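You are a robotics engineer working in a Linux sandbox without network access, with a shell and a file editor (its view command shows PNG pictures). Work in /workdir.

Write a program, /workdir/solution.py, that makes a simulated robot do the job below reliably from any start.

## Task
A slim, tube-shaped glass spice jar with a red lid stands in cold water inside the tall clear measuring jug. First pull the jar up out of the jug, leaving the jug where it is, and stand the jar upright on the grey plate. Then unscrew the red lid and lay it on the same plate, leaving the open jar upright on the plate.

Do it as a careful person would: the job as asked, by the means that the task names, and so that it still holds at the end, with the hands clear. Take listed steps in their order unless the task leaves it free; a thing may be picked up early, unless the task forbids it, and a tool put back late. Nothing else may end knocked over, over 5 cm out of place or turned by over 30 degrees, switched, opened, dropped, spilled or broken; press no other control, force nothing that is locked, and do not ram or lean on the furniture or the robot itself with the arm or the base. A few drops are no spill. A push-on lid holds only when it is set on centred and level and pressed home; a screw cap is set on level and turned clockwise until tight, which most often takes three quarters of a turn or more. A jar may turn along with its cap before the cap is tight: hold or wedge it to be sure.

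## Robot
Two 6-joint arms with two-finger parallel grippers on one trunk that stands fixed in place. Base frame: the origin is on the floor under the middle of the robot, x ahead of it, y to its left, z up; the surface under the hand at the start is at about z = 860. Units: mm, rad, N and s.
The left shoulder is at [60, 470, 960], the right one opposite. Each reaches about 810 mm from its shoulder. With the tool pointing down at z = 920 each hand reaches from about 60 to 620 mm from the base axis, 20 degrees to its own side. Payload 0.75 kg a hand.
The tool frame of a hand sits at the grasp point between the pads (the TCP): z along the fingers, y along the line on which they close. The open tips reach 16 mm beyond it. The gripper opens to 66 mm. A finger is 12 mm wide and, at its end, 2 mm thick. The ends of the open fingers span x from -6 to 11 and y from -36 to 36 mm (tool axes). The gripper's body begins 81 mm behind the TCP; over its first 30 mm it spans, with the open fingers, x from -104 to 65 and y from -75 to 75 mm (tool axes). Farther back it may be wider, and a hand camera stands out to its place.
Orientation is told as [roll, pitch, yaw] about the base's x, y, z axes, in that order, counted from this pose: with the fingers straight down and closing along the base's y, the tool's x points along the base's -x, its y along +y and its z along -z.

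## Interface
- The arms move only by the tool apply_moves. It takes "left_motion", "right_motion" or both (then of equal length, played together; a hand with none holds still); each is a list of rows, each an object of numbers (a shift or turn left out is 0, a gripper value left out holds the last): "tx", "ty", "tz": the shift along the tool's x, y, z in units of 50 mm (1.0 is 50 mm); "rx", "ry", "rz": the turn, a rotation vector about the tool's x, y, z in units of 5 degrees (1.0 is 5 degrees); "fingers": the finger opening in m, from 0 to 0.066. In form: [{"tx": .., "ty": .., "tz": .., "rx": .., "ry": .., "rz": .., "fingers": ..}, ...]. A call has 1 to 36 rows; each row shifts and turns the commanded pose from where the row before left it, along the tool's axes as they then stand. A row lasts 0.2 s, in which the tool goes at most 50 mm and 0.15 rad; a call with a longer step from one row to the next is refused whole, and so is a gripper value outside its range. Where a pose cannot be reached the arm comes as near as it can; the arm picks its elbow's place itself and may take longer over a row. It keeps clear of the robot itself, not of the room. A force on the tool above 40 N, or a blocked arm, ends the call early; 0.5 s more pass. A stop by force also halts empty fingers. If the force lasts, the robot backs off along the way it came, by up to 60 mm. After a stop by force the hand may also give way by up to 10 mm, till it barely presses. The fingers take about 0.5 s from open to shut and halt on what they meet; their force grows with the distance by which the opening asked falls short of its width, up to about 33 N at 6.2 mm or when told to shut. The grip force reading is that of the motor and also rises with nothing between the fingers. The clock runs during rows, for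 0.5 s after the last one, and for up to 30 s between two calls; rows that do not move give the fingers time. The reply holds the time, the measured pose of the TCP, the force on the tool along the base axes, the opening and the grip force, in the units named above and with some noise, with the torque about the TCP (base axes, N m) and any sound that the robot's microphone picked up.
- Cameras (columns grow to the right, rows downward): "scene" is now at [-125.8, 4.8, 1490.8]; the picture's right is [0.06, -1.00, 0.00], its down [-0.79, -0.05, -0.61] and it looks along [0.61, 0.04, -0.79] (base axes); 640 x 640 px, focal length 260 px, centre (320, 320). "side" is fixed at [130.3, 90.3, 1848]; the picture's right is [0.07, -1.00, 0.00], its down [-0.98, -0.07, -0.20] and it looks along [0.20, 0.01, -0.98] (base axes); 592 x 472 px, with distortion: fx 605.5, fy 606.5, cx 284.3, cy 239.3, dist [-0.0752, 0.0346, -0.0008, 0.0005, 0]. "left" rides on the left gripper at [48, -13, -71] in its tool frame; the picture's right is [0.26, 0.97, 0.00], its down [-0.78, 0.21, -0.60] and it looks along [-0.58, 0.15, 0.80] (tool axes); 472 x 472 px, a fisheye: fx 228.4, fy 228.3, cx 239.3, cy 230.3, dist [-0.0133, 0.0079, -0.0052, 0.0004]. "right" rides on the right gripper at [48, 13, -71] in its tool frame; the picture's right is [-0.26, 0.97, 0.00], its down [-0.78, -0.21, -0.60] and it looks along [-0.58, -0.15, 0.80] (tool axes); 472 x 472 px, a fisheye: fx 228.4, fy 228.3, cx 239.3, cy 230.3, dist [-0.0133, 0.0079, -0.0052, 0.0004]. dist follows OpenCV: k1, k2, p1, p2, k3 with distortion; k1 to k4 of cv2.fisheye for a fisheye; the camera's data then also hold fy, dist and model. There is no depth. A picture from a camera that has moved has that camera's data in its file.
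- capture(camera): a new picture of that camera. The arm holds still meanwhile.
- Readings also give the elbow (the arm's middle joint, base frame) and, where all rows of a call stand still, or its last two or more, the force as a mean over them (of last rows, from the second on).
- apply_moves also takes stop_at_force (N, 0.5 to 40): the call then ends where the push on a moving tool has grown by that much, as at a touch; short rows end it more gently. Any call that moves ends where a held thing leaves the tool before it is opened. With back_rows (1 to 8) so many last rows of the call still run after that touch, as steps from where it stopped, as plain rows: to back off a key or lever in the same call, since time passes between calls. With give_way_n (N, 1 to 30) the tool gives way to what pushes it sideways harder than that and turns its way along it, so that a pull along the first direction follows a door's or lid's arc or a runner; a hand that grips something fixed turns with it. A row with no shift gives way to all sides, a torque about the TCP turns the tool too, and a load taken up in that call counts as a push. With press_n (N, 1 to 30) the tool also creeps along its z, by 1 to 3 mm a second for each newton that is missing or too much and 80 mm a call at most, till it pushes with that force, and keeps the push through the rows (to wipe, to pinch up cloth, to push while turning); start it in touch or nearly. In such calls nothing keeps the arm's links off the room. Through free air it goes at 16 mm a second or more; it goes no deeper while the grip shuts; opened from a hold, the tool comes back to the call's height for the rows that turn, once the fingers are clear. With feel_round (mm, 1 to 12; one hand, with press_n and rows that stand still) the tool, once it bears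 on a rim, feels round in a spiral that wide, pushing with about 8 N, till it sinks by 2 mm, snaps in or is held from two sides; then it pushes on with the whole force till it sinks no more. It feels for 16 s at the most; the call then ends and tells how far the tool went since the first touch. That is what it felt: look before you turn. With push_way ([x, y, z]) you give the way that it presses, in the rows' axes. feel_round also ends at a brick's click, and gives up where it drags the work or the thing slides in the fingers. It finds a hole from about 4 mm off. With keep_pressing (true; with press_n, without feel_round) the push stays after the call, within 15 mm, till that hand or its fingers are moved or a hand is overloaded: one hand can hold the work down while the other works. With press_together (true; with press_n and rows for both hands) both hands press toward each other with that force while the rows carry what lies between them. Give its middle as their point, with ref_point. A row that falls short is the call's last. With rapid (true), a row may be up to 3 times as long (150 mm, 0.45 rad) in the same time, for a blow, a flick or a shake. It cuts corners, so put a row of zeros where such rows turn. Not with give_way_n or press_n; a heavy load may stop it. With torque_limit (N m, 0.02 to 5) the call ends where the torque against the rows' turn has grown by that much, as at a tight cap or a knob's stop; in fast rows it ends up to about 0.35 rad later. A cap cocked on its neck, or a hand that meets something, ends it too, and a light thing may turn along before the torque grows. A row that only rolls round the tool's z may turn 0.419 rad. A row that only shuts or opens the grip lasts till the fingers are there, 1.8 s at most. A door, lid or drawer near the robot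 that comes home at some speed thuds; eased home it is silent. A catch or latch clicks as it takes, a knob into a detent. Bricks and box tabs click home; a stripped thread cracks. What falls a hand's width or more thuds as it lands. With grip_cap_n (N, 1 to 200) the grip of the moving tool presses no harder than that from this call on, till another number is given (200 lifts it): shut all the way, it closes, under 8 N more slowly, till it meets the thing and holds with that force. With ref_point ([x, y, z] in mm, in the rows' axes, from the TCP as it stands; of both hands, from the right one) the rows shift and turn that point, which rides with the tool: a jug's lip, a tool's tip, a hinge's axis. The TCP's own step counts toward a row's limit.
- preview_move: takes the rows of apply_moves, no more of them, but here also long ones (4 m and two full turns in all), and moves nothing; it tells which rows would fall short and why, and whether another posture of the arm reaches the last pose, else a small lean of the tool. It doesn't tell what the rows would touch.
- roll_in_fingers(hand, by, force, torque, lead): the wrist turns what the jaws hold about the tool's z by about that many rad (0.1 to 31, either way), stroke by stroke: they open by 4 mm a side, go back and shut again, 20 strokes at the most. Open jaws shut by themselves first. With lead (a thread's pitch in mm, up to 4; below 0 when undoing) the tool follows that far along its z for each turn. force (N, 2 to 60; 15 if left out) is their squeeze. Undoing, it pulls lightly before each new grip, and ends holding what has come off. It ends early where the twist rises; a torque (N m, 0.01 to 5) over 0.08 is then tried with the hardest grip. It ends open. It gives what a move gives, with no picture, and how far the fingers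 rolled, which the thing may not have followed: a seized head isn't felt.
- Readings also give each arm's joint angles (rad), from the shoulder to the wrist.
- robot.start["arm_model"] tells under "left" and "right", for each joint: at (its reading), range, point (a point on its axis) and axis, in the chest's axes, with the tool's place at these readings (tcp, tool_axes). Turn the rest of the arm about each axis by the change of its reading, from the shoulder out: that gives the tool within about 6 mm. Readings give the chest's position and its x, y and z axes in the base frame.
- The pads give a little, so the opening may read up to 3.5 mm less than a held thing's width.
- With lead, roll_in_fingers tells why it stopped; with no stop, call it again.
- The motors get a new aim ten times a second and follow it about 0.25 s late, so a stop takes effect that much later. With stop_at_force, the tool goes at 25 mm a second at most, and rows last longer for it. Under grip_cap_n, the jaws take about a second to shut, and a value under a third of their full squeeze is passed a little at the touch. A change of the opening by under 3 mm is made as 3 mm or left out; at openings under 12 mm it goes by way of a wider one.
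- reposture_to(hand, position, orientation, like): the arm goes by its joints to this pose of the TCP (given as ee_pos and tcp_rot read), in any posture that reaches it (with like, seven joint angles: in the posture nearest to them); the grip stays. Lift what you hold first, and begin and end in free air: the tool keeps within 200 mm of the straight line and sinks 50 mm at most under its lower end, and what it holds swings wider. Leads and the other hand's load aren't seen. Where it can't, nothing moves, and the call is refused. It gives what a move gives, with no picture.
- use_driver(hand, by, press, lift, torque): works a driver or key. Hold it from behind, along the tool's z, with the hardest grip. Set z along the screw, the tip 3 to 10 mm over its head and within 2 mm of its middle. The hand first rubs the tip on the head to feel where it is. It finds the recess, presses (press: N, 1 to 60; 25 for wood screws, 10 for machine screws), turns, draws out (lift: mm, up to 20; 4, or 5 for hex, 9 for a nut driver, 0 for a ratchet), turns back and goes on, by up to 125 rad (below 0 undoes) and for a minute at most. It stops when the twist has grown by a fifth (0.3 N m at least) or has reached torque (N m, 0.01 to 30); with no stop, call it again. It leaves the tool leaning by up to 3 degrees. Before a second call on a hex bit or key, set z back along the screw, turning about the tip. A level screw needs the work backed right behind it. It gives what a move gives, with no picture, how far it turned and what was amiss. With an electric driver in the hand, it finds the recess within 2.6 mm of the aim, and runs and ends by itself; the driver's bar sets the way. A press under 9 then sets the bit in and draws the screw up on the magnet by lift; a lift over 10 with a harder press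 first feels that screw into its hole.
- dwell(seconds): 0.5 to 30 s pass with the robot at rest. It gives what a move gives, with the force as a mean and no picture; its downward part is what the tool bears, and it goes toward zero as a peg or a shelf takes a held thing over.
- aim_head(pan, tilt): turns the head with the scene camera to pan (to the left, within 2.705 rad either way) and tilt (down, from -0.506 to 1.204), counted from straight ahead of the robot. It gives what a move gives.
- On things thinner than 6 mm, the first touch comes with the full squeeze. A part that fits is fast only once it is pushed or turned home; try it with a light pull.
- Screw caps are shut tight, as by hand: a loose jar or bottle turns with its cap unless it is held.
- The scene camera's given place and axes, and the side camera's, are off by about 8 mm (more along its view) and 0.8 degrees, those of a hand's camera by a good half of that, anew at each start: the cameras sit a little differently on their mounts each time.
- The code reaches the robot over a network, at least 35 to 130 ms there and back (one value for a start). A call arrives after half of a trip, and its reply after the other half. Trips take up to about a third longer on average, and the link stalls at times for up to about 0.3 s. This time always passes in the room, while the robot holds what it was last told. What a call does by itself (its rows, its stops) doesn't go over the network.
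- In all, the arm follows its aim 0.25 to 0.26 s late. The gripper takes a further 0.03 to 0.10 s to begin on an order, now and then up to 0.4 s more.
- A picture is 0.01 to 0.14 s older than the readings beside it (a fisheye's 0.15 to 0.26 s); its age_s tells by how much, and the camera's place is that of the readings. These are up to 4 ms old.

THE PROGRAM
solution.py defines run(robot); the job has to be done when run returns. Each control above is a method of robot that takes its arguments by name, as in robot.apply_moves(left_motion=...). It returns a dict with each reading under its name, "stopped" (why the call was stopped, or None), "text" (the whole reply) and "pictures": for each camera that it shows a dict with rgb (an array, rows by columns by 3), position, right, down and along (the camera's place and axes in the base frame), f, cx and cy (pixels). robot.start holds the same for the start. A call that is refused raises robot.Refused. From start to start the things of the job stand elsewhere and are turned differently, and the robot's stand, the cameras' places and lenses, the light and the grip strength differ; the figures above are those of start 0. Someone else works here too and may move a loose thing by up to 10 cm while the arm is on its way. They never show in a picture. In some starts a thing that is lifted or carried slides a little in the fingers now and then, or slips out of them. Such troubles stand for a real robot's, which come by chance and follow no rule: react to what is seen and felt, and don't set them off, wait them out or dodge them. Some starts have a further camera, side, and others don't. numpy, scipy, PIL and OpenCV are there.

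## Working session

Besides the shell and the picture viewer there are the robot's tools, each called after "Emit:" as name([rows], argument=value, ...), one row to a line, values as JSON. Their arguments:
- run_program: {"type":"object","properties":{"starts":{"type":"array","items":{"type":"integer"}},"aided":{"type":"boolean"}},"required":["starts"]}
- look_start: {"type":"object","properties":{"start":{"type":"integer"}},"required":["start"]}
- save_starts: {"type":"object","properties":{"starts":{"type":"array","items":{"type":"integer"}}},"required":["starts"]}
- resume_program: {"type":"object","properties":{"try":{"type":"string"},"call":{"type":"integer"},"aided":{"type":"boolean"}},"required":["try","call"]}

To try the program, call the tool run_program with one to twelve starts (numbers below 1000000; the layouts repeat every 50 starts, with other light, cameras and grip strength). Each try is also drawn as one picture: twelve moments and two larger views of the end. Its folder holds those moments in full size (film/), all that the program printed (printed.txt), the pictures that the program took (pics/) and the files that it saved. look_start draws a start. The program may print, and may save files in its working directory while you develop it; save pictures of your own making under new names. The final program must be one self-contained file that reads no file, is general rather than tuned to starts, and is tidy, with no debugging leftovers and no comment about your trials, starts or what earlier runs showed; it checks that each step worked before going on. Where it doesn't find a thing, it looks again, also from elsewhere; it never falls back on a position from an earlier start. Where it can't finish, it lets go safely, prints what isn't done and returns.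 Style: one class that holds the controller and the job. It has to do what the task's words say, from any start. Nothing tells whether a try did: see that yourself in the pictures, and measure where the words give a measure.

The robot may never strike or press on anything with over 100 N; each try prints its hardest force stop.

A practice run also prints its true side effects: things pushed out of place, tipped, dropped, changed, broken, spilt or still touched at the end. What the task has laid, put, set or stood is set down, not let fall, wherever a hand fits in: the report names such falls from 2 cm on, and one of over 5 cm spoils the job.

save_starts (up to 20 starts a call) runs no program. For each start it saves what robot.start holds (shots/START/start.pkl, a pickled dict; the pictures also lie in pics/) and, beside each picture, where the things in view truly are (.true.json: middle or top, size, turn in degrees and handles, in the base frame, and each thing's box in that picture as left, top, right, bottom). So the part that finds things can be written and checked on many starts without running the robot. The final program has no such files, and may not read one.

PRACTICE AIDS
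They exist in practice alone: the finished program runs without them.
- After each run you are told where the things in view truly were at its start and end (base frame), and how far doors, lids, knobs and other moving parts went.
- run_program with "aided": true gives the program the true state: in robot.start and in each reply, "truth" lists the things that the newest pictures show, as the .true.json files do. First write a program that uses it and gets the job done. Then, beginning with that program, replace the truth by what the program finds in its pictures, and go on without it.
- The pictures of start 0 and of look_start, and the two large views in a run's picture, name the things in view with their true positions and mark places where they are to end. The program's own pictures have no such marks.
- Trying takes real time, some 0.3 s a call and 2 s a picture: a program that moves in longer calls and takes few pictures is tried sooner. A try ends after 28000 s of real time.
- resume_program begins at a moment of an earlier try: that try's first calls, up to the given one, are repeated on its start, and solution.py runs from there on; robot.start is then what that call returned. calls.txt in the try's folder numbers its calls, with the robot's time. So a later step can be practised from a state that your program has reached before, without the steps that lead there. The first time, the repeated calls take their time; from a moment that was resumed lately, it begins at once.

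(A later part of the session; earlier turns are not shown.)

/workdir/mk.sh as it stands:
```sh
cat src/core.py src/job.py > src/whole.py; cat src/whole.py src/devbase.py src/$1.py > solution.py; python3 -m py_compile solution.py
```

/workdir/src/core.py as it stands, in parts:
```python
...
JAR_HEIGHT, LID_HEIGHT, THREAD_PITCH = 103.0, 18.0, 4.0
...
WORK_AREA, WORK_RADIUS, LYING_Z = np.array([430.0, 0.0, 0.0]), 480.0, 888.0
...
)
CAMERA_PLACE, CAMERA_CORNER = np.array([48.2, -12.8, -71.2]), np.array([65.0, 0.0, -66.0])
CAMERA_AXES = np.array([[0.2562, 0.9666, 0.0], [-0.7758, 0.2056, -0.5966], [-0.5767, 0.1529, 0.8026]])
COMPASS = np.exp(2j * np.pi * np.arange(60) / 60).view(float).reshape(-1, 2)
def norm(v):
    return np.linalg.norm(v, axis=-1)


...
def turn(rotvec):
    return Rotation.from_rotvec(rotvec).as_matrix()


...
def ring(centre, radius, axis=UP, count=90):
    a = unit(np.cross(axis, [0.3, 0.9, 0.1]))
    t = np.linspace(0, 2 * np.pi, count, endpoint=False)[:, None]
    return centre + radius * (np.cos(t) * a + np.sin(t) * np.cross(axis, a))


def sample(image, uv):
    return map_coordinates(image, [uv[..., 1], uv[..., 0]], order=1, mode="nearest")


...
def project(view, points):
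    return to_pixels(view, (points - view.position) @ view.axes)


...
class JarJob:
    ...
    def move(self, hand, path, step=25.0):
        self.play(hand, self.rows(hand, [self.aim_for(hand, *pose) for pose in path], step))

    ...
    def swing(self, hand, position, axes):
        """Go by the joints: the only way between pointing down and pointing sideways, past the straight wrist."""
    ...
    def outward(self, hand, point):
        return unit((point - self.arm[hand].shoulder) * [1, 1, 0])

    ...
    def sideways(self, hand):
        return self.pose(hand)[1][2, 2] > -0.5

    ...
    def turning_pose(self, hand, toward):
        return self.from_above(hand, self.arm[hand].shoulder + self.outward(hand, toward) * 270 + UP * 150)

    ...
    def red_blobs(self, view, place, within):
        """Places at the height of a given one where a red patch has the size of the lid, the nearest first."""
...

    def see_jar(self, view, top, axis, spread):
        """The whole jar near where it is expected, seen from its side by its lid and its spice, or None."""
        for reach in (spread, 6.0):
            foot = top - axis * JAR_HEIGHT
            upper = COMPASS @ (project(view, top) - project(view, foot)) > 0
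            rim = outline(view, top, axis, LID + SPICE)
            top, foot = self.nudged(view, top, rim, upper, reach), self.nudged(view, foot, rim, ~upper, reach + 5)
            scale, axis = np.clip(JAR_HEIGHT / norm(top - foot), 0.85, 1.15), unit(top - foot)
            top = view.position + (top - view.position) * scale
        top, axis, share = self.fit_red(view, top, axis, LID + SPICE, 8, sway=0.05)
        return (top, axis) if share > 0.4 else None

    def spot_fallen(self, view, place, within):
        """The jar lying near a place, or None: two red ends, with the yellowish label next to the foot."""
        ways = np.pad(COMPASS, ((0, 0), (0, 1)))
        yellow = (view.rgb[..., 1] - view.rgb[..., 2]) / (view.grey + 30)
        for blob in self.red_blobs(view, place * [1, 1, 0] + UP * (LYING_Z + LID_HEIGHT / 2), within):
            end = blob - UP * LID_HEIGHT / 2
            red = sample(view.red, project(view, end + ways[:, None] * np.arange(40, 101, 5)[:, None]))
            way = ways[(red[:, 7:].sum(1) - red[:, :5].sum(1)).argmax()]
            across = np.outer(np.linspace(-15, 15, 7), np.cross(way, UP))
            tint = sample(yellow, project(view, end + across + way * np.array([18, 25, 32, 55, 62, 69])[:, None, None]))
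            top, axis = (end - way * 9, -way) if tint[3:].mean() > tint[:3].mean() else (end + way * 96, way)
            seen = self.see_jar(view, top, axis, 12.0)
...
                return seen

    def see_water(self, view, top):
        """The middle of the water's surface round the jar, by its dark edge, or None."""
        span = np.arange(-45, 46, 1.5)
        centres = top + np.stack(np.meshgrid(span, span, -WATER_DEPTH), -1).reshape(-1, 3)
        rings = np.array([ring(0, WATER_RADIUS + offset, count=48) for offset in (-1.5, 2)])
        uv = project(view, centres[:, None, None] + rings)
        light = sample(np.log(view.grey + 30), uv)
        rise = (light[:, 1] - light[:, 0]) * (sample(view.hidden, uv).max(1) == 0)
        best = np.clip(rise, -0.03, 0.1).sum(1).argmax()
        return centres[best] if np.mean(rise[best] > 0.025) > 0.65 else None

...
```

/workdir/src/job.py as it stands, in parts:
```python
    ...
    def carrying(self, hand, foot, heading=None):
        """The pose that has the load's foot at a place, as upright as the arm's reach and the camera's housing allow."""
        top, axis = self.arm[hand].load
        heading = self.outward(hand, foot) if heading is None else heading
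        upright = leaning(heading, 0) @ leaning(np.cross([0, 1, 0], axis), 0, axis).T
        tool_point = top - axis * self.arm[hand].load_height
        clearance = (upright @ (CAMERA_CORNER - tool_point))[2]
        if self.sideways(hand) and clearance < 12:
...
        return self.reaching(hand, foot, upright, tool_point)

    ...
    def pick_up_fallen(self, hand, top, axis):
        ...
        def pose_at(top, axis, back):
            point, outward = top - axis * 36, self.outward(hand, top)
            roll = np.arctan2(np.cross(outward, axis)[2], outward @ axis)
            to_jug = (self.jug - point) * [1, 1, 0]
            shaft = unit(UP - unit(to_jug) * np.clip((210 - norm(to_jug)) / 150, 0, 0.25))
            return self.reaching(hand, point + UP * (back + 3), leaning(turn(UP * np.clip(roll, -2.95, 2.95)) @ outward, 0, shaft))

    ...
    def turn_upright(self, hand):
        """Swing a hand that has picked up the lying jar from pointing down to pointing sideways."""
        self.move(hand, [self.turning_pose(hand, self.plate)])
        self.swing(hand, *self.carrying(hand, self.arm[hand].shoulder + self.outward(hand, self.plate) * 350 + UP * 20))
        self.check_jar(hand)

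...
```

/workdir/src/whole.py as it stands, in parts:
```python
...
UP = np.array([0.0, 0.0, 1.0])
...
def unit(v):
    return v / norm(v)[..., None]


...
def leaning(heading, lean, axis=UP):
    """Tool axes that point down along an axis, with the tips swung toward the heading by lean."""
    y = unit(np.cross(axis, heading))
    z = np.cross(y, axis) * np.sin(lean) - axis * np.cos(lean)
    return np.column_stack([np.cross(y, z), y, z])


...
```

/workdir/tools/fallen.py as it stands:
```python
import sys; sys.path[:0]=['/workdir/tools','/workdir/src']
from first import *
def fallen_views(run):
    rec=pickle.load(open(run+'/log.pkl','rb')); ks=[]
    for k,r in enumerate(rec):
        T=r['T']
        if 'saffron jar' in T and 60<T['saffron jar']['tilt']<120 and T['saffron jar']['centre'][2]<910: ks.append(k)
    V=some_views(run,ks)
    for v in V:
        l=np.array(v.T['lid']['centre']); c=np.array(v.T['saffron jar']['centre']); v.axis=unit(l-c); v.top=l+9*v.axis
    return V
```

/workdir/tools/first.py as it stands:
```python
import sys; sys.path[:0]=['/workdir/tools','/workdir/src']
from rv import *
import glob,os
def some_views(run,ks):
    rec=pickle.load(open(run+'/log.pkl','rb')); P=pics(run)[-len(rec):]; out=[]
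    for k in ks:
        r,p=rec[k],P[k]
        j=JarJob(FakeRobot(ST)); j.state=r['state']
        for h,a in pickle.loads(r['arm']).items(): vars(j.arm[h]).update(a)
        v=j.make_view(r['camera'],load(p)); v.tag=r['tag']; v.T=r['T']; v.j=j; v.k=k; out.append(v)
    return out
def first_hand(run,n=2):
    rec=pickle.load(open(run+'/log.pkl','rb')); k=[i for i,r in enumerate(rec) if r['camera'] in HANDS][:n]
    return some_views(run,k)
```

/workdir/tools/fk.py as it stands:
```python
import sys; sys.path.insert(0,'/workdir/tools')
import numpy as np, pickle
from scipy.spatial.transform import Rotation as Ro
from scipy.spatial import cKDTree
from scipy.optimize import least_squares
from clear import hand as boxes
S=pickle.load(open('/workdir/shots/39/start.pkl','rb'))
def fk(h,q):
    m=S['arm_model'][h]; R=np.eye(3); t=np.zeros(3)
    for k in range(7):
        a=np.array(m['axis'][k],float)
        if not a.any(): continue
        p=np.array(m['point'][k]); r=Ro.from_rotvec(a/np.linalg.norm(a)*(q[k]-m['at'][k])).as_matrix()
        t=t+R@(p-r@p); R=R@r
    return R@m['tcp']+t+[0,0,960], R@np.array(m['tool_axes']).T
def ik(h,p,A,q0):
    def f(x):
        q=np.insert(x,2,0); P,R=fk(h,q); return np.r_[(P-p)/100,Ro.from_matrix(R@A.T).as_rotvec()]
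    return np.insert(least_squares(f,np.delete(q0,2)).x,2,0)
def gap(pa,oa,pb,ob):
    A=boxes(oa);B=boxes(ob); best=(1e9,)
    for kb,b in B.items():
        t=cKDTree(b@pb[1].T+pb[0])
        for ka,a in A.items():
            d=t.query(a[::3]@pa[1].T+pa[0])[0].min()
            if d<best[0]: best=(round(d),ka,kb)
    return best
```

```bash
cd /workdir && python3 - <<'E'
import sys; sys.path[:0]=['/workdir/tools','/workdir/src']
from fk import *
from whole import leaning,unit,UP
np.set_printoptions(suppress=True,precision=2)
sh=np.array([60,-470,960.]); o=unit(np.array([400,331,0.]))
for d,z in ((350,1050),(400,1050),(400,980),(300,980),(450,980)):
  for p in (0.27,0.03,-0.25):
    q=ik('right',sh+o*d+UP*(z-960),leaning(o,np.pi/2-p),np.array([0.7,-0.3,0,2.2,0,-0.5,0])); print(d,z,p,q)
E
grep -n "load\|LOAD" runs/031_start14/log.txt | tail -3; sed -n '/grip right 201/,$p' runs/031_start14/log.txt | cut -c1-200
```

```text
350 1050 0.27 [ 0.69 -0.55  0.    2.62 -0.   -0.23 -0.  ]
350 1050 0.03 [ 0.69 -0.43  0.    2.74 -0.   -0.7  -0.  ]
350 1050 -0.25 [ 0.69 -0.15  0.    2.8  -0.   -1.33 -0.  ]
400 1050 0.27 [ 0.69 -0.35  0.    2.48 -0.   -0.29 -0.  ]
400 1050 0.03 [ 0.69 -0.24  0.    2.59 -0.   -0.74 -0.  ]
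400 1050 -0.25 [ 0.69 -0.01  0.    2.63 -0.   -1.3  -0.  ]
400 980 0.27 [ 0.69 -0.14  0.    2.59 -0.   -0.61 -0.  ]
400 980 0.03 [ 0.69  0.04  0.    2.66 -0.   -1.1  -0.  ]
400 980 -0.25 [ 0.69  0.32  0.    2.64 -0.   -1.64 -0.  ]
300 980 0.27 [ 0.69 -0.53  0.    2.9  -0.   -0.53 -0.  ]
300 980 0.03 [ 0.69 -0.22  0.    2.99 -0.   -1.17 -0.  ]
300 980 -0.25 [ 0.69  0.31  0.    2.97 -0.   -1.96 -0.  ]
450 980 0.27 [ 0.69  0.    0.    2.42 -0.   -0.58 -0.  ]
450 980 0.03 [ 0.69  0.15  0.    2.48 -0.   -1.03 -0.  ]
450 980 -0.25 [ 0.69  0.38  0.    2.46 -0.   -1.51 -0.  ]
   grip right 201.4 [ 550.  -116.4  900.3] z [ 11.4   8.2 -55.6] F [-20.4, -14.4, 1.1] T [0.14, -0.33, -0.05] op 40.0 33.6 lid [ 577 -107  907] t78 y113 | jar [ 534 -115  897] t78 y113
   settle r [ 545.3 -120.3 1062.5] [ 1.3  2.7 -7.2] lead [ 1.5 -0.7 11.7]
UNFINISHED stand_jar Refused('it found no way there; nothing moved') _answer < call < call < call < swing < turn_upright < stand_jar < f
== MARK stand_jar_again call 135 t 213.8
UNFINISHED stand_jar Refused('it found no way there; nothing moved') _answer < call < call < call < swing < turn_upright < stand_jar < f
== MARK stand_jar_again call 139 t 218.2
UNFINISHED stand_jar Refused('it found no way there; nothing moved') _answer < call < call < call < swing < turn_upright < stand_jar < f
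== MARK end call 143 t 222.6
```

```bash
cd /workdir && head -20 tools/clear.py; python3 - <<'E'
c=open('src/core.py').read(); j=open('src/job.py').read()
def rep(s,a,b):
    assert s.count(a)==1,(s.count(a),a); return s.replace(a,b)
c=rep(c,c[c.index('    def spot_fallen('):c.index('    def see_water(')],'''    def spot_fallen(self, view, place, within):
        """The jar lying near a place, or None: two red ends, of which the spice is the more orange."""
        def orange(middle):
            uv = project(view, np.array([ring(middle, radius) for radius in (4, 8, 12, 16)]))
            r, g, b = (sample(view.rgb[..., k], uv) for k in range(3))
            return np.average((g - b) / np.maximum(r - g, 20), weights=sample(view.red, uv) ** 2 + 1e-9)

        ways = np.pad(COMPASS, ((0, 0), (0, 1)))
        for blob in self.red_blobs(view, place * [1, 1, 0] + UP * (LYING_Z + LID_HEIGHT / 2), within):
            end = blob - UP * LID_HEIGHT / 2
            red = sample(view.red, project(view, end + ways[:, None] * np.arange(75, 101, 5)[:, None]))
            axis = -ways[red.sum(1).argmax()]
            seen = self.see_jar(view, end + axis * LID_HEIGHT / 2, axis, 12.0)
            if seen and abs(seen[0][2] - LYING_Z) < 45:
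                top, axis = seen
                foot = top - axis * JAR_HEIGHT
                return seen if orange(foot + axis * 8) > orange(top - axis * 8) else (foot, -axis)

''')
c=rep(c,'np.array([65.0, 0.0, -66.0])','np.array([65.0, 0.0, -85.0])')
j=rep(j,'''        if self.sideways(hand) and clearance < 12:
            upright = turn(np.cross(UP, heading) * min((12 - clearance) / 80, 0.25)) @ upright''','''        if self.sideways(hand) and clearance < 16:
            upright = turn(np.cross(UP, heading) * min((16 - clearance) / 100, 0.25)) @ upright''')
j=rep(j,'top - axis * 36, self','top - axis * 34, self')
j=rep(j,'''        self.move(hand, [self.turning_pose(hand, self.plate)])
        self.swing(hand, *self.carrying(hand, self.arm[hand].shoulder + self.outward(hand, self.plate) * 350 + UP * 20))
''','''        heading = self.outward(hand, self.plate)
        self.move(hand, [self.turning_pose(hand, self.plate)])
        self.swing(hand, self.arm[hand].shoulder + heading * 370 + UP * 100, leaning(heading, 1.3))
''')
open('src/core.py','w').write(c); open('src/job.py','w').write(j)
E
sh mk.sh exp13; python3 - <<'E'
import sys; sys.path[:0]=['/workdir/tools','/workdir/src']
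from fallen import *
np.set_printoptions(suppress=True,precision=0)
for run in ['031_start3','031_start14','031_start16','031_start26','031_start35','030_start12237']:
    V=fallen_views('runs/'+run)[:22]; out=[]
    for v in V:
        s=v.j.spot_fallen(v,WORK_AREA,WORK_RADIUS)
        out.append(f'{v.camera[:2]}:'+('-' if not s else f'{norm(s[0]-v.top):.0f}/{np.degrees(np.arccos(s[1]@v.axis)):.0f}'))
    print(run,*out)
E
```

```text
import numpy as np
from scipy.spatial import cKDTree
from scipy.spatial.transform import Rotation
def box(x,y,z,d=3):
    g=[np.linspace(a,b,max(2,int(abs(b-a)/d)+1)) for a,b in (x,y,z)]
    P=np.stack(np.meshgrid(*g),-1).reshape(-1,3)
    m=np.zeros(len(P),bool)
    for k,(a,b) in enumerate((x,y,z)): m|=(P[:,k]==a)|(P[:,k]==b)
    return P[m]
def hand(op):
    h=op/2; parts={}
    parts['tip']=np.vstack([box((-3,10),(s*h,s*(h+7)),(0,16)) for s in(1,-1)])
    parts['blade']=np.vstack([box((-14,18),(s*(h+2),s*(h+18)),(-31,0)) for s in(1,-1)])
    parts['knuckle']=np.vstack([box((-24,29),(s*(h+5),s*(h+27)),(-66,-31)) for s in(1,-1)])
    parts['rail']=box((-22,22),(-75,75),(-95,-66))
    parts['fish']=box((22,65),(-30,30),(-95,-66))
    parts['dummy']=box((-111,-63),(-21,21),(-133,-96))
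    parts['arm']=box((-63,35),(-30,30),(-150,-95))
    return parts
def leaning(out,lean):
031_start3 sc:41/9 sc:41/10 sc:42/10 ri:27/14 si:22/13 le:360/153 ri:15/6 ri:24/13 le:32/14 ri:- le:32/13 ri:- sc:41/9 ri:20/12 ri:12/6 ri:13/9
031_start14 sc:28/7 sc:29/7 sc:26/7 ri:10/8 si:16/10 ri:9/10 le:19/8 ri:16/7 le:16/5 ri:21/10 le:115/81 ri:18/13 sc:34/8 ri:13/10 ri:5/7 ri:46/21
031_start16 sc:3/6 sc:3/6 sc:7/6 si:20/19 ri:353/67 le:- ri:110/9 le:16/6 ri:24/4 le:24/5 ri:20/1 sc:4/4 ri:270/136 ri:73/49 ri:112/34
031_start26 sc:9/5 sc:10/6 sc:9/5 si:- le:12/10 ri:- le:12/6 ri:8/6 le:13/5 ri:9/6 sc:9/5 le:8/6 le:3/3 le:5/9
031_start35 sc:7/5 sc:6/5 sc:7/5 ri:341/69 si:26/8 le:328/40 ri:20/4 ri:15/3 ri:- sc:8/5 sc:8/5 ri:29/11 si:19/1 le:- ri:21/2 le:25/3 ri:286/124 le:24/8 ri:18/8 sc:7/5 ri:286/76 ri:8/3
030_start12237 sc:30/2 si:45/16 le:- ri:17/13 le:9/5 ri:11/6 le:62/19 ri:14/14 sc:38/2 si:41/16 le:- ri:13/12 le:10/4 ri:16/9 le:65/18 ri:14/13 sc:40/2 si:39/18 le:- ri:10/4 le:8/5 ri:16/10
```

```bash
cd /workdir && cat > tools/t_fall.py <<'E'
import sys; sys.path[:0]=['/workdir/tools','/workdir/src']
from fallen import *
np.set_printoptions(suppress=True,precision=0)
ways = np.pad(COMPASS, ((0, 0), (0, 1)))
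for run in ['031_start3','031_start14','031_start16','031_start26','031_start35','030_start12237']:
    V=fallen_views('runs/'+run)[2:16]; print(run)
    for v in V:
        j=v.j; out=[]; sh=[]
        f0=j.fit_red
        def fr(*a,**k):
            r=f0(*a,**k); sh.append(r[2]); return r
        j.fit_red=fr
        for blob in j.red_blobs(v,WORK_AREA+UP*897,WORK_RADIUS):
            end=blob-UP*9
            red = sample(v.red, project(v, end + ways[:, None] * np.arange(75, 101, 5)[:, None])); axis=-ways[red.sum(1).argmax()]
            s=j.see_jar(v,end+axis*9,axis,12.)
            if s:
                mid=s[0]-s[1]*51; e=[np.percentile(sample(v.red,project(v,np.array([ring(s[0]-s[1]*d,r) for r in (4,8,12,16)]))),80) for d in (8,95)]
                out.append(f'[err {norm(mid-(v.top-v.axis*51)):.0f} z{s[0][2]:.0f} far {red.max():.2f} sh {sh[-1]:.2f} e {e[0]:.2f} {e[1]:.2f}]')
        print(' ',v.camera[:2],*out)
E
python3 tools/t_fall.py
```

```text
031_start3
  sc [err 36 z868 far 0.06 sh 0.75 e 0.50 0.00]
  ri [err 15 z878 far 0.23 sh 0.94 e 0.49 0.00]
  si [err 11 z880 far 0.38 sh 1.00 e 0.50 0.33] [err 324 z882 far 0.45 sh 0.60 e 0.21 0.38] [err 278 z998 far 0.26 sh 0.70 e 0.29 0.21]
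  le [err 263 z907 far 0.21 sh 0.58 e 0.27 0.08]
  ri [err 11 z894 far 0.39 sh 0.88 e 0.52 0.22] [err 403 z890 far 0.33 sh 0.44 e 0.05 0.24]
  ri [err 14 z886 far 0.30 sh 1.00 e 0.51 0.16]
  le [err 28 z902 far 0.28 sh 0.98 e 0.48 0.19]
  ri
  le [err 27 z902 far 0.33 sh 0.98 e 0.46 0.27]
  ri
  sc [err 36 z868 far 0.07 sh 0.80 e 0.52 0.00]
  ri [err 11 z887 far 0.26 sh 0.95 e 0.52 0.09] [err 348 z899 far 0.31 sh 0.47 e 0.01 0.17] [err 256 z901 far 0.23 sh 0.44 e 0.13 0.06]
  ri [err 7 z894 far 0.35 sh 0.85 e 0.53 0.01]
  ri [err 6 z890 far 0.22 sh 0.70 e 0.53 0.00]
031_start14
  sc [err 33 z923 far 0.18 sh 1.00 e 0.42 0.42] [err 103 z998 far 0.23 sh 0.50 e 0.31 0.18] [err 101 z994 far 0.19 sh 0.45 e 0.36 0.18]
  ri [err 10 z894 far 0.49 sh 0.88 e 0.44 0.47] [err 16 z905 far 0.45 sh 0.98 e 0.46 0.44]
  si [err 14 z898 far 0.52 sh 0.80 e 0.39 0.49] [err 16 z891 far 0.42 sh 0.87 e 0.50 0.40]
  ri [err 9 z897 far 0.47 sh 0.82 e 0.44 0.47] [err 14 z905 far 0.45 sh 0.93 e 0.46 0.45]
  le [err 20 z904 far 0.46 sh 1.00 e 0.33 0.48] [err 115 z879 far 0.17 sh 0.70 e 0.48 0.16]
  ri [err 16 z890 far 0.42 sh 0.90 e 0.43 0.46] [err 23 z905 far 0.43 sh 0.95 e 0.44 0.43]
  le [err 17 z903 far 0.44 sh 1.00 e 0.40 0.48] [err 59 z926 far 0.26 sh 0.57 e 0.36 0.14]
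  ri [err 19 z892 far 0.50 sh 1.00 e 0.43 0.45] [err 18 z896 far 0.46 sh 1.00 e 0.45 0.43]
  le [err 88 z890 far 0.16 sh 0.60 e 0.47 0.12]
  ri [err 16 z898 far 0.55 sh 0.88 e 0.43 0.47] [err 17 z899 far 0.46 sh 0.95 e 0.47 0.43]
  sc [err 42 z931 far 0.17 sh 1.00 e 0.41 0.42] [err 217 z839 far 0.22 sh 0.52 e 0.44 0.02]
  ri [err 11 z894 far 0.52 sh 0.92 e 0.44 0.47] [err 14 z902 far 0.45 sh 0.98 e 0.46 0.44]
  ri [err 5 z894 far 0.49 sh 0.87 e 0.44 0.49] [err 129 z872 far 0.46 sh 0.42 e 0.53 0.02]
  ri [err 27 z878 far 0.21 sh 0.55 e 0.44 0.02]
031_start16
  sc [err 3 z893 far 0.50 sh 1.00 e 0.43 0.43] [err 20 z885 far 0.45 sh 1.00 e 0.44 0.44] [err 226 z777 far 0.49 sh 0.68 e 0.15 0.46] [err 175 z914 far 0.18 sh 0.63 e 0.19 0.15]
  si [err 11 z884 far 0.24 sh 0.67 e 0.55 0.03]
  ri [err 308 z872 far 0.37 sh 0.58 e 0.15 0.30] [err 16 z890 far 0.35 sh 1.00 e 0.56 0.21] [err 247 z856 far 0.39 sh 0.61 e 0.11 0.20]
  le
  ri [err 109 z894 far 0.44 sh 0.81 e 0.53 0.17]
  le [err 15 z892 far 0.38 sh 0.93 e 0.45 0.32] [err 124 z898 far 0.49 sh 0.47 e 0.28 0.33] [err 36 z899 far 0.44 sh 0.63 e 0.16 0.32] [err 230 z881 far 0.47 sh 0.48 e 0.35 0.33]
  ri [err 25 z906 far 0.41 sh 0.93 e 0.39 0.49]
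  le [err 20 z896 far 0.43 sh 0.94 e 0.45 0.42] [err 243 z910 far 0.28 sh 0.52 e 0.00 0.12] [err 64 z946 far 0.40 sh 0.73 e 0.42 0.20]
  ri [err 20 z896 far 0.41 sh 0.93 e 0.54 0.35]
  sc [err 2 z893 far 0.49 sh 1.00 e 0.44 0.43] [err 15 z889 far 0.46 sh 1.00 e 0.43 0.44] [err 219 z780 far 0.51 sh 0.70 e 0.16 0.46]
  ri [err 307 z866 far 0.41 sh 0.65 e 0.16 0.30] [err 16 z891 far 0.38 sh 0.95 e 0.56 0.21] [err 165 z926 far 0.28 sh 0.50 e 0.05 0.04]
  ri [err 106 z909 far 0.42 sh 0.48 e 0.05 0.18] [err 107 z879 far 0.46 sh 0.42 e 0.57 0.18]
  ri [err 108 z885 far 0.57 sh 0.47 e 0.22 0.55] [err 220 z870 far 0.32 sh 0.48 e 0.22 0.23]
031_start26
  sc [err 10 z893 far 0.41 sh 1.00 e 0.45 0.39] [err 8 z896 far 0.44 sh 1.00 e 0.38 0.45]
  si
  le [err 7 z889 far 0.42 sh 0.98 e 0.50 0.35] [err 268 z891 far 0.24 sh 0.42 e 0.17 0.01]
  ri
  le [err 11 z898 far 0.43 sh 0.98 e 0.48 0.41] [err 367 z900 far 0.27 sh 0.63 e 0.12 0.24]
  ri [err 12 z901 far 0.44 sh 0.67 e 0.44 0.41] [err 5 z896 far 0.40 sh 0.93 e 0.41 0.44]
  le [err 12 z890 far 0.41 sh 0.97 e 0.51 0.33] [err 353 z884 far 0.29 sh 0.52 e 0.14 0.18]
  ri [err 9 z893 far 0.44 sh 0.73 e 0.43 0.42] [err 8 z893 far 0.42 sh 0.95 e 0.42 0.43]
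  sc [err 11 z894 far 0.41 sh 1.00 e 0.45 0.38] [err 13 z900 far 0.44 sh 1.00 e 0.38 0.45]
  le [err 6 z892 far 0.44 sh 0.97 e 0.51 0.31]
  le [err 4 z899 far 0.48 sh 0.85 e 0.50 0.39] [err 183 z898 far 0.17 sh 0.49 e 0.13 0.06]
  le [err 4 z895 far 0.43 sh 0.70 e 0.49 0.39]
031_start35
  sc [err 9 z899 far 0.26 sh 0.93 e 0.46 0.31] [err 244 z803 far 0.25 sh 0.53 e 0.41 0.08]
  ri [err 313 z897 far 0.23 sh 0.47 e 0.00 0.23]
  si [err 20 z876 far 0.39 sh 0.98 e 0.50 0.33]
  le [err 295 z886 far 0.19 sh 0.57 e 0.30 0.07]
  ri [err 361 z801 far 0.23 sh 0.45 e 0.01 0.00] [err 21 z905 far 0.36 sh 0.90 e 0.50 0.36]
  ri [err 14 z894 far 0.35 sh 0.90 e 0.49 0.28]
  ri
  sc [err 12 z903 far 0.27 sh 0.88 e 0.46 0.31] [err 205 z832 far 0.24 sh 0.48 e 0.40 0.05]
  sc [err 12 z903 far 0.26 sh 0.88 e 0.46 0.32] [err 177 z852 far 0.23 sh 0.52 e 0.42 0.07]
  ri [err 25 z890 far 0.31 sh 0.40 e 0.36 0.25]
  si [err 19 z885 far 0.39 sh 1.00 e 0.51 0.33]
  le [err 326 z939 far 0.20 sh 0.58 e 0.27 0.10]
  ri [err 22 z904 far 0.34 sh 0.97 e 0.49 0.34]
  le [err 25 z880 far 0.48 sh 1.00 e 0.44 0.44] [err 25 z887 far 0.47 sh 1.00 e 0.44 0.44] [err 372 z857 far 0.39 sh 0.54 e 0.29 0.31]
030_start12237
  le
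  ri [err 9 z895 far 0.55 sh 0.93 e 0.43 0.50] [err 11 z887 far 0.47 sh 0.97 e 0.51 0.43]
  le [err 11 z891 far 0.43 sh 0.93 e 0.47 0.07]
  ri [err 11 z892 far 0.53 sh 0.97 e 0.43 0.42] [err 12 z890 far 0.47 sh 1.00 e 0.38 0.43] [err 231 z892 far 0.20 sh 0.50 e 0.08 0.08]
  le [err 59 z865 far 0.07 sh 0.94 e 0.45 0.01]
  ri [err 9 z900 far 0.56 sh 0.88 e 0.43 0.52] [err 10 z894 far 0.49 sh 0.88 e 0.53 0.44] [err 309 z889 far 0.14 sh 0.77 e 0.24 0.13]
  sc [err 36 z861 far 0.40 sh 1.00 e 0.44 0.25] [err 41 z868 far 0.43 sh 1.00 e 0.22 0.44]
  si [err 27 z876 far 0.58 sh 0.83 e 0.45 0.52] [err 30 z861 far 0.46 sh 0.98 e 0.52 0.46]
  le
  ri [err 9 z897 far 0.55 sh 0.90 e 0.43 0.51] [err 10 z889 far 0.48 sh 0.98 e 0.51 0.44]
  le [err 12 z885 far 0.35 sh 0.90 e 0.46 0.09]
  ri [err 11 z890 far 0.53 sh 0.94 e 0.43 0.38] [err 13 z892 far 0.47 sh 1.00 e 0.38 0.43] [err 243 z884 far 0.19 sh 0.57 e 0.11 0.10]
  le [err 63 z863 far 0.09 sh 0.84 e 0.46 0.01]
  ri [err 10 z900 far 0.56 sh 0.97 e 0.43 0.52] [err 10 z891 far 0.49 sh 0.98 e 0.52 0.44] [err 295 z897 far 0.16 sh 0.68 e 0.21 0.13]
```

```bash
cd /workdir && python3 - <<'E'
c=open('src/core.py').read()
def rep(s,a,b):
    assert s.count(a)==1,(s.count(a),a); return s.replace(a,b)
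c=rep(c,'def see_jar(self, view, top, axis, spread):','def see_jar(self, view, top, axis, spread, least_share=0.4):')
c=rep(c,'return (top, axis) if share > 0.4 else None','return (top, axis) if share > least_share else None')
c=rep(c,'end + axis * LID_HEIGHT / 2, axis, 12.0)','end + axis * LID_HEIGHT / 2, axis, 12.0, least_share=0.8)')
c=rep(c,'for radius in (4, 8, 12, 16)]','for radius in (5, 10, 15, 20)]')
open('src/core.py','w').write(c)
E
sh mk.sh exp13; cat > tools/t_fall2.py <<'E'
import sys; sys.path[:0]=['/workdir/tools','/workdir/src']
from fallen import *
np.set_printoptions(suppress=True,precision=0)
for run in sys.argv[1:]:
    V=fallen_views(run)[:18]; out=[]
    for v in V:
        s=v.j.spot_fallen(v,WORK_AREA,WORK_RADIUS)
        out.append(f'{v.camera[:2]}:'+('-' if not s else f'{norm(s[0]-v.top):.0f}/{np.degrees(np.arccos(s[1]@v.axis)):.0f}'))
    print(run[5:],*out)
E
python3 tools/t_fall2.py runs/031_start{3,14,16,26,35} runs/030_start12237
```

```text
031_start3 sc:- sc:- sc:- ri:27/14 si:22/13 le:- ri:15/6 ri:24/13 le:32/14 ri:- le:32/13 ri:- sc:- ri:20/12 ri:12/6 ri:-
031_start14 sc:28/7 sc:29/7 sc:26/7 ri:10/8 si:24/13 ri:9/10 le:19/8 ri:16/7 le:16/5 ri:21/10 le:- ri:18/13 sc:34/8 ri:13/10 ri:5/7 ri:-
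031_start16 sc:3/6 sc:3/6 sc:7/6 si:- ri:16/3 le:- ri:110/9 le:16/6 ri:24/4 le:24/5 ri:20/1 sc:4/4 ri:16/3 ri:- ri:-
031_start26 sc:9/5 sc:10/6 sc:9/5 si:- le:12/10 ri:- le:12/6 ri:4/6 le:13/5 ri:9/2 sc:9/5 le:8/6 le:3/3 le:-
031_start35 sc:7/5 sc:6/5 sc:7/5 ri:- si:26/8 le:- ri:20/4 ri:15/3 ri:- sc:8/5 sc:8/5 ri:- si:19/1 le:- ri:21/2 le:25/3 ri:- le:24/8
030_start12237 sc:30/2 si:45/16 le:- ri:17/13 le:9/5 ri:11/6 le:62/19 ri:14/14 sc:38/2 si:41/16 le:- ri:13/12 le:10/4 ri:16/9 le:65/18 ri:14/13 sc:40/2 si:31/8
```

Emit:
run_program(starts=[3,14,2,22,28,31,36,39,12,8,25,4], aided=true)

```text
start 3: the program ran to its end; ended at 258 s after 163 calls; force stops 0; side effects: none; picture: runs/032_start3/film.png
truly, at the start (base frame, mm): saffron jar middle [440.0, 66.0, 914.0], turned -90.0 degrees; side plate middle [437.0, -189.0, 870.0], turned 113.0 degrees; lid middle [440.0, 66.0, 958.0], turned -90.0 degrees; measuring jug middle [455.0, 66.0, 932.0], turned 0.0 degrees; utensil drawer middle [513.0, 60.0, 742.0], slid to 0.0 (shut 0.0, open 340.0); dish of chopped pistachios middle [650.0, 200.0, 875.0], turned -90.0 degrees
truly, at the end (base frame, mm): saffron jar middle [454.0, -189.0, 916.0], turned -173.0 degrees; side plate middle [437.0, -189.0, 870.0], turned 113.0 degrees; lid middle [454.0, -189.0, 961.0], turned -173.0 degrees; measuring jug middle [452.0, 68.0, 932.0], turned -1.0 degrees; mixing bowl middle [750.0, -200.0, 919.0], turned -90.0 degrees; pinch bowl middle [713.0, -11.0, 881.0], turned -90.0 degrees; utensil drawer middle [513.0, 60.0, 742.0], slid to 0.0 (shut 0.0, open 340.0); pestle middle [630.0, 366.0, 879.0], turned -82.0 degrees; place mat middle [810.0, -216.0, 861.0], its own corners [[570.0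, -50.0, 862.0], [570.0, -383.0, 862.0], [1050.0, -383.0, 862.0], [1050.0, -50.0, 862.0]], 100% lying open; spatula middle [680.0, -485.0, 864.0], turned -8.0 degrees
truly, parts that move: utensil drawer slides from 0 (shut) to 340 (open) mm: 0 at the start, 0 to 0 on the way, 0 at the end

start 14: the program ran to its end; ended at 246 s after 161 calls; force stops 0; side effects: none; picture: runs/032_start14/film.png
truly, at the start (base frame, mm): saffron jar middle [490.0, 260.0, 914.0], turned -90.0 degrees; side plate middle [460.0, -139.0, 870.0], turned 96.0 degrees; lid middle [490.0, 260.0, 958.0], turned -90.0 degrees; measuring jug middle [505.0, 260.0, 932.0], turned 0.0 degrees; linen drawer middle [563.0, -520.0, 742.0], slid to 0.0 (shut 0.0, open 340.0); spatula middle [730.0, -385.0, 864.0], turned -8.0 degrees; teaspoon middle [740.0, -445.0, 867.0], turned -5.0 degrees; nankhatai round middle [700.0, -705.0, 873.0], turned 10.0 degrees
truly, at the end (base frame, mm): saffron jar middle [472.0, -132.0, 916.0], turned 143.0 degrees; side plate middle [460.0, -139.0, 870.0], turned 96.0 degrees; lid middle [472.0, -132.0, 961.0], turned 143.0 degrees; measuring jug middle [505.0, 260.0, 932.0], turned 0.0 degrees; mixing bowl middle [800.0, -100.0, 919.0], turned -90.0 degrees; spatula middle [730.0, -385.0, 864.0], turned -8.0 degrees
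truly, parts that move: linen drawer slides from 0 (shut) to 340 (open) mm: 0 at the start, 0 to 0 on the way, 0 at the end; utensil drawer slides from 0 (shut) to 340 (open) mm: 0 at the start, 0 to 0 on the way, 0 at the end

start 2: the program ran to its end; ended at 264 s after 172 calls; force stops 0; side effects: none; picture: runs/032_start2/film.png
truly, at the start (base frame, mm): saffron jar middle [490.0, 214.0, 914.0], turned -90.0 degrees; side plate middle [459.0, 11.0, 870.0], turned 11.0 degrees; lid middle [490.0, 214.0, 958.0], turned -90.0 degrees; measuring jug middle [505.0, 214.0, 932.0], turned 0.0 degrees; linen drawer middle [563.0, -570.0, 742.0], slid to 0.0 (shut 0.0, open 340.0); spatula middle [730.0, -435.0, 864.0], turned -8.0 degrees; dish of chopped pistachios middle [700.0, 250.0, 875.0], turned -90.0 degrees; teaspoon middle [740.0, -495.0, 867.0], turned -5.0 degrees; utensil drawer middle [563.0, 110.0, 742.0], slid to 0.0 (shut 0.0, open 340.0); nankhatai round middle [700.0, -755.0, 873.0], turned 10.0 degrees; pestle middle [680.0, 514.0, 879.0], turned -82.0 degrees
truly, at the end (base frame, mm): saffron jar middle [457.0, 9.0, 916.0], turned 99.0 degrees; side plate middle [455.0, 17.0, 870.0], turned 4.0 degrees; lid middle [457.0, 9.0, 961.0], turned 99.0 degrees; measuring jug middle [505.0, 214.0, 932.0], turned 0.0 degrees; utensil drawer middle [563.0, 110.0, 742.0], slid to 0.0 (shut 0.0, open 340.0); dish of chopped pistachios middle [700.0, 250.0, 875.0], turned -90.0 degrees; pinch bowl middle [763.0, 39.0, 881.0], turned -90.0 degrees
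truly, parts that move: linen drawer slides from 0 (shut) to 340 (open) mm: 0 at the start, 0 to 0 on the way, 0 at the end; utensil drawer slides from 0 (shut) to 340 (open) mm: 0 at the start, 0 to 0 on the way, 0 at the end

start 22: the program ran to its end; ended at 254 s after 180 calls; force stops 0; side effects: none; picture: runs/032_start22/film.png
truly, at the start (base frame, mm): saffron jar middle [410.0, 150.0, 914.0], turned -90.0 degrees; side plate middle [401.0, -50.0, 870.0], turned -74.0 degrees; lid middle [410.0, 150.0, 958.0], turned -90.0 degrees; measuring jug middle [425.0, 150.0, 932.0], turned 0.0 degrees; utensil drawer middle [513.0, 110.0, 742.0], slid to 0.0 (shut 0.0, open 340.0)
truly, at the end (base frame, mm): saffron jar middle [382.0, -60.0, 916.0], turned -25.0 degrees; side plate middle [402.0, -50.0, 870.0], turned -76.0 degrees; lid middle [382.0, -60.0, 961.0], turned -25.0 degrees; measuring jug middle [425.0, 150.0, 932.0], turned 0.0 degrees; pestle middle [600.0, 450.0, 879.0], turned -82.0 degrees; mixing bowl middle [750.0, -150.0, 919.0], turned -90.0 degrees
truly, parts that move: utensil drawer slides from 0 (shut) to 340 (open) mm: 0 at the start, 0 to 0 on the way, 0 at the end; linen drawer slides from 0 (shut) to 340 (open) mm: 0 at the start, 0 to 0 on the way, 0 at the end
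Trouble in stand_jar: right hand out of reach, approached as far as the arm can
Trouble in clear_hands: right hand out of reach, approached as far as the arm can
Trouble in clear_hands: right hand out of reach, approached as far as the arm can
Trouble in stand_jar: right hand out of reach, approached as far as the arm can
Trouble in clear_hands: right hand out of reach, approached as far as the arm can
Trouble in clear_hands: right hand out of reach, approached as far as the arm can
Trouble in stand_jar: right hand out of reach, approached as far as the arm can
Trouble in clear_hands: right hand out of reach, approached as far as the arm can
Trouble in clear_hands: right hand out of reach, approached as far as the arm can

start 28: the program ran to its end; ended at 220 s after 142 calls; force stops 0; side effects: none; picture: runs/032_start28/film.png
truly, at the start (base frame, mm): saffron jar middle [440.0, 255.0, 914.0], turned -90.0 degrees; side plate middle [404.0, 40.0, 870.0], turned -11.0 degrees; lid middle [440.0, 255.0, 958.0], turned -90.0 degrees; measuring jug middle [455.0, 255.0, 932.0], turned 0.0 degrees; linen drawer middle [513.0, -520.0, 742.0], slid to 0.0 (shut 0.0, open 340.0); spatula middle [680.0, -385.0, 864.0], turned -8.0 degrees; teaspoon middle [690.0, -445.0, 867.0], turned -5.0 degrees; nankhatai round middle [650.0, -705.0, 873.0], turned 10.0 degrees; dish of chopped pistachios middle [650.0, 300.0, 875.0], turned -90.0 degrees; pestle middle [630.0, 555.0, 879.0], turned -82.0 degrees
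truly, at the end (base frame, mm): saffron jar middle [410.0, 38.0, 916.0], turned 53.0 degrees; side plate middle [404.0, 40.0, 870.0], turned -11.0 degrees; lid middle [410.0, 38.0, 961.0], turned 53.0 degrees; measuring jug middle [455.0, 255.0, 932.0], turned 0.0 degrees; utensil drawer middle [513.0, 160.0, 742.0], slid to 0.0 (shut 0.0, open 340.0); pinch bowl middle [713.0, 89.0, 881.0], turned -90.0 degrees; dish of chopped pistachios middle [650.0, 300.0, 875.0], turned -90.0 degrees
truly, parts that move: linen drawer slides from 0 (shut) to 340 (open) mm: 0 at the start, 0 to 0 on the way, 0 at the end; utensil drawer slides from 0 (shut) to 340 (open) mm: 0 at the start, 0 to 0 on the way, 0 at the end

start 31: the program ran to its end; ended at 305 s after 201 calls; force stops 0; side effects: none; picture: runs/032_start31/film.png
truly, at the start (base frame, mm): saffron jar middle [490.0, 166.0, 914.0], turned -90.0 degrees; side plate middle [455.0, -47.0, 870.0], turned 123.0 degrees; lid middle [490.0, 166.0, 958.0], turned -90.0 degrees; measuring jug middle [505.0, 166.0, 932.0], turned 0.0 degrees; utensil drawer middle [563.0, 160.0, 742.0], slid to 0.0 (shut 0.0, open 340.0); dish of chopped pistachios middle [700.0, 300.0, 875.0], turned -90.0 degrees; pestle middle [680.0, 466.0, 879.0], turned -82.0 degrees
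truly, at the end (base frame, mm): saffron jar middle [461.0, -34.0, 916.0], turned -91.0 degrees; side plate middle [455.0, -47.0, 870.0], turned 123.0 degrees; lid middle [461.0, -34.0, 961.0], turned -91.0 degrees; measuring jug middle [505.0, 166.0, 932.0], turned 0.0 degrees; mixing bowl middle [800.0, -100.0, 919.0], turned -90.0 degrees
truly, parts that move: utensil drawer slides from 0 (shut) to 340 (open) mm: 0 at the start, 0 to 0 on the way, 0 at the end
Trouble in stand_jar: stopped in row 10 (left hand): the held thing left the tool; the commanded pose is now the measured one

start 36: the program ran to its end; ended at 183 s after 131 calls; force stops 0; side effects: none; picture: runs/032_start36/film.png
truly, at the start (base frame, mm): saffron jar middle [440.0, 78.0, 914.0], turned -90.0 degrees; side plate middle [438.0, -150.0, 870.0], turned 110.0 degrees; lid middle [440.0, 78.0, 958.0], turned -90.0 degrees; measuring jug middle [455.0, 78.0, 932.0], turned 0.0 degrees; utensil drawer middle [513.0, 60.0, 742.0], slid to 0.0 (shut 0.0, open 340.0); dish of chopped pistachios middle [650.0, 200.0, 875.0], turned -90.0 degrees
truly, at the end (base frame, mm): saffron jar middle [432.0, -158.0, 916.0], turned 171.0 degrees; side plate middle [438.0, -150.0, 870.0], turned 110.0 degrees; lid middle [432.0, -158.0, 961.0], turned 171.0 degrees; measuring jug middle [455.0, 78.0, 932.0], turned 0.0 degrees; mixing bowl middle [750.0, -200.0, 919.0], turned -90.0 degrees; pinch bowl middle [713.0, -11.0, 881.0], turned -90.0 degrees; utensil drawer middle [513.0, 60.0, 742.0], slid to 0.0 (shut 0.0, open 340.0); pestle middle [630.0, 378.0, 879.0], turned -82.0 degrees; place mat middle [810.0, -216.0, 861.0], its own corners [[570.0, -49.0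, 862.0], [570.0, -382.0, 862.0], [1050.0, -382.0, 862.0], [1050.0, -49.0, 862.0]], 100% lying open
truly, parts that move: utensil drawer slides from 0 (shut) to 340 (open) mm: 0 at the start, 0 to 0 on the way, 0 at the end

start 39: the program ran to its end; ended at 260 s after 176 calls; force stops 0; side effects: none; picture: runs/032_start39/film.png
truly, at the start (base frame, mm): saffron jar middle [440.0, 44.0, 914.0], turned -90.0 degrees; side plate middle [402.0, -346.0, 870.0], turned 10.0 degrees; lid middle [440.0, 44.0, 958.0], turned -90.0 degrees; measuring jug middle [455.0, 44.0, 932.0], turned 0.0 degrees
truly, at the end (base frame, mm): saffron jar middle [397.0, -338.0, 916.0], turned 123.0 degrees; side plate middle [402.0, -346.0, 870.0], turned 11.0 degrees; lid middle [397.0, -338.0, 961.0], turned 123.0 degrees; spatula middle [680.0, -485.0, 864.0], turned -8.0 degrees; measuring jug middle [455.0, 44.0, 932.0], turned 0.0 degrees; mixing bowl middle [750.0, -200.0, 919.0], turned -90.0 degrees; pestle middle [630.0, 344.0, 879.0], turned -82.0 degrees
truly, parts that move: utensil drawer slides from 0 (shut) to 340 (open) mm: 0 at the start, 0 to 0 on the way, 0 at the end; linen drawer slides from 0 (shut) to 340 (open) mm: 0 at the start, 0 to 0 on the way, 0 at the end

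start 12: the program ran to its end; ended at 257 s after 169 calls; force stops 0; side effects: none; picture: runs/032_start12/film.png
truly, at the start (base frame, mm): saffron jar middle [432.0, 100.0, 914.0], turned -90.0 degrees; side plate middle [476.0, -135.0, 870.0], turned 145.0 degrees; lid middle [432.0, 100.0, 958.0], turned -90.0 degrees; measuring jug middle [447.0, 100.0, 932.0], turned 0.0 degrees; pestle middle [622.0, 400.0, 879.0], turned -82.0 degrees; utensil drawer middle [563.0, 60.0, 742.0], slid to 0.0 (shut 0.0, open 340.0); dish of chopped pistachios middle [700.0, 200.0, 875.0], turned -90.0 degrees
truly, at the end (base frame, mm): saffron jar middle [480.0, -130.0, 916.0], turned -41.0 degrees; side plate middle [476.0, -135.0, 870.0], turned 144.0 degrees; lid middle [480.0, -130.0, 961.0], turned -41.0 degrees; measuring jug middle [444.0, 101.0, 932.0], turned 0.0 degrees; mixing bowl middle [800.0, -200.0, 919.0], turned -90.0 degrees; pinch bowl middle [763.0, -11.0, 881.0], turned -90.0 degrees; utensil drawer middle [563.0, 60.0, 742.0], slid to 0.0 (shut 0.0, open 340.0); pestle middle [622.0, 400.0, 879.0], turned -82.0 degrees
truly, parts that move: utensil drawer slides from 0 (shut) to 340 (open) mm: 0 at the start, 0 to 0 on the way, 0 at the end; linen drawer slides from 0 (shut) to 340 (open) mm: 0 at the start, 0 to 0 on the way, 0 at the end

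start 8: the program ran to its end; ended at 245 s after 160 calls; force stops 0; side effects: none; picture: runs/032_start8/film.png
truly, at the start (base frame, mm): saffron jar middle [440.0, 59.0, 914.0], turned -90.0 degrees; side plate middle [387.0, -175.0, 870.0], turned -114.0 degrees; lid middle [440.0, 59.0, 958.0], turned -90.0 degrees; measuring jug middle [455.0, 59.0, 932.0], turned 0.0 degrees
truly, at the end (base frame, mm): saffron jar middle [388.0, -173.0, 916.0], turned -173.0 degrees; side plate middle [384.0, -178.0, 870.0], turned -114.0 degrees; lid middle [388.0, -173.0, 961.0], turned -173.0 degrees; measuring jug middle [455.0, 59.0, 932.0], turned 0.0 degrees; mixing bowl middle [750.0, -200.0, 919.0], turned -90.0 degrees; pinch bowl middle [713.0, -11.0, 881.0], turned -90.0 degrees; utensil drawer middle [513.0, 60.0, 742.0], slid to 0.0 (shut 0.0, open 340.0); pestle middle [630.0, 359.0, 879.0], turned -82.0 degrees
truly, parts that move: utensil drawer slides from 0 (shut) to 340 (open) mm: 0 at the start, 0 to 0 on the way, 0 at the end

start 25: the program ran to its end; ended at 254 s after 165 calls; force stops 0; side effects: none; picture: runs/032_start25/film.png
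truly, at the start (base frame, mm): saffron jar middle [431.0, 150.0, 914.0], turned -90.0 degrees; side plate middle [463.0, -55.0, 870.0], turned -5.0 degrees; lid middle [431.0, 150.0, 958.0], turned -90.0 degrees; measuring jug middle [446.0, 150.0, 932.0], turned 0.0 degrees
truly, at the end (base frame, mm): saffron jar middle [475.0, -47.0, 916.0], turned -104.0 degrees; side plate middle [461.0, -57.0, 870.0], turned -5.0 degrees; lid middle [475.0, -47.0, 961.0], turned -104.0 degrees; measuring jug middle [446.0, 150.0, 932.0], turned 0.0 degrees; mixing bowl middle [800.0, -150.0, 919.0], turned -90.0 degrees; utensil drawer middle [563.0, 110.0, 742.0], slid to 0.0 (shut 0.0, open 340.0); pestle middle [621.0, 450.0, 879.0], turned -82.0 degrees
truly, parts that move: utensil drawer slides from 0 (shut) to 340 (open) mm: 0 at the start, 0 to 0 on the way, 0 at the end

start 4: the program ran to its end; ended at 275 s after 176 calls; force stops 0; side effects: none; picture: runs/032_start4/film.png
truly, at the start (base frame, mm): saffron jar middle [440.0, 104.0, 914.0], turned -90.0 degrees; side plate middle [408.0, -278.0, 870.0], turned -178.0 degrees; lid middle [440.0, 104.0, 958.0], turned -90.0 degrees; measuring jug middle [455.0, 104.0, 932.0], turned 0.0 degrees
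truly, at the end (base frame, mm): saffron jar middle [414.0, -276.0, 916.0], turned -33.0 degrees; side plate middle [408.0, -278.0, 870.0], turned -178.0 degrees; lid middle [414.0, -276.0, 961.0], turned -33.0 degrees; measuring jug middle [455.0, 104.0, 932.0], turned 0.0 degrees; spatula middle [680.0, -435.0, 864.0], turned -8.0 degrees; mixing bowl middle [750.0, -150.0, 919.0], turned -90.0 degrees; teaspoon middle [690.0, -495.0, 867.0], turned -5.0 degrees; pestle middle [630.0, 404.0, 879.0], turned -82.0 degrees
truly, parts that move: utensil drawer slides from 0 (shut) to 340 (open) mm: 0 at the start, 0 to 0 on the way, 0 at the end; linen drawer slides from 0 (shut) to 340 (open) mm: 0 at the start, 0 to 0 on the way, 0 at the end
```

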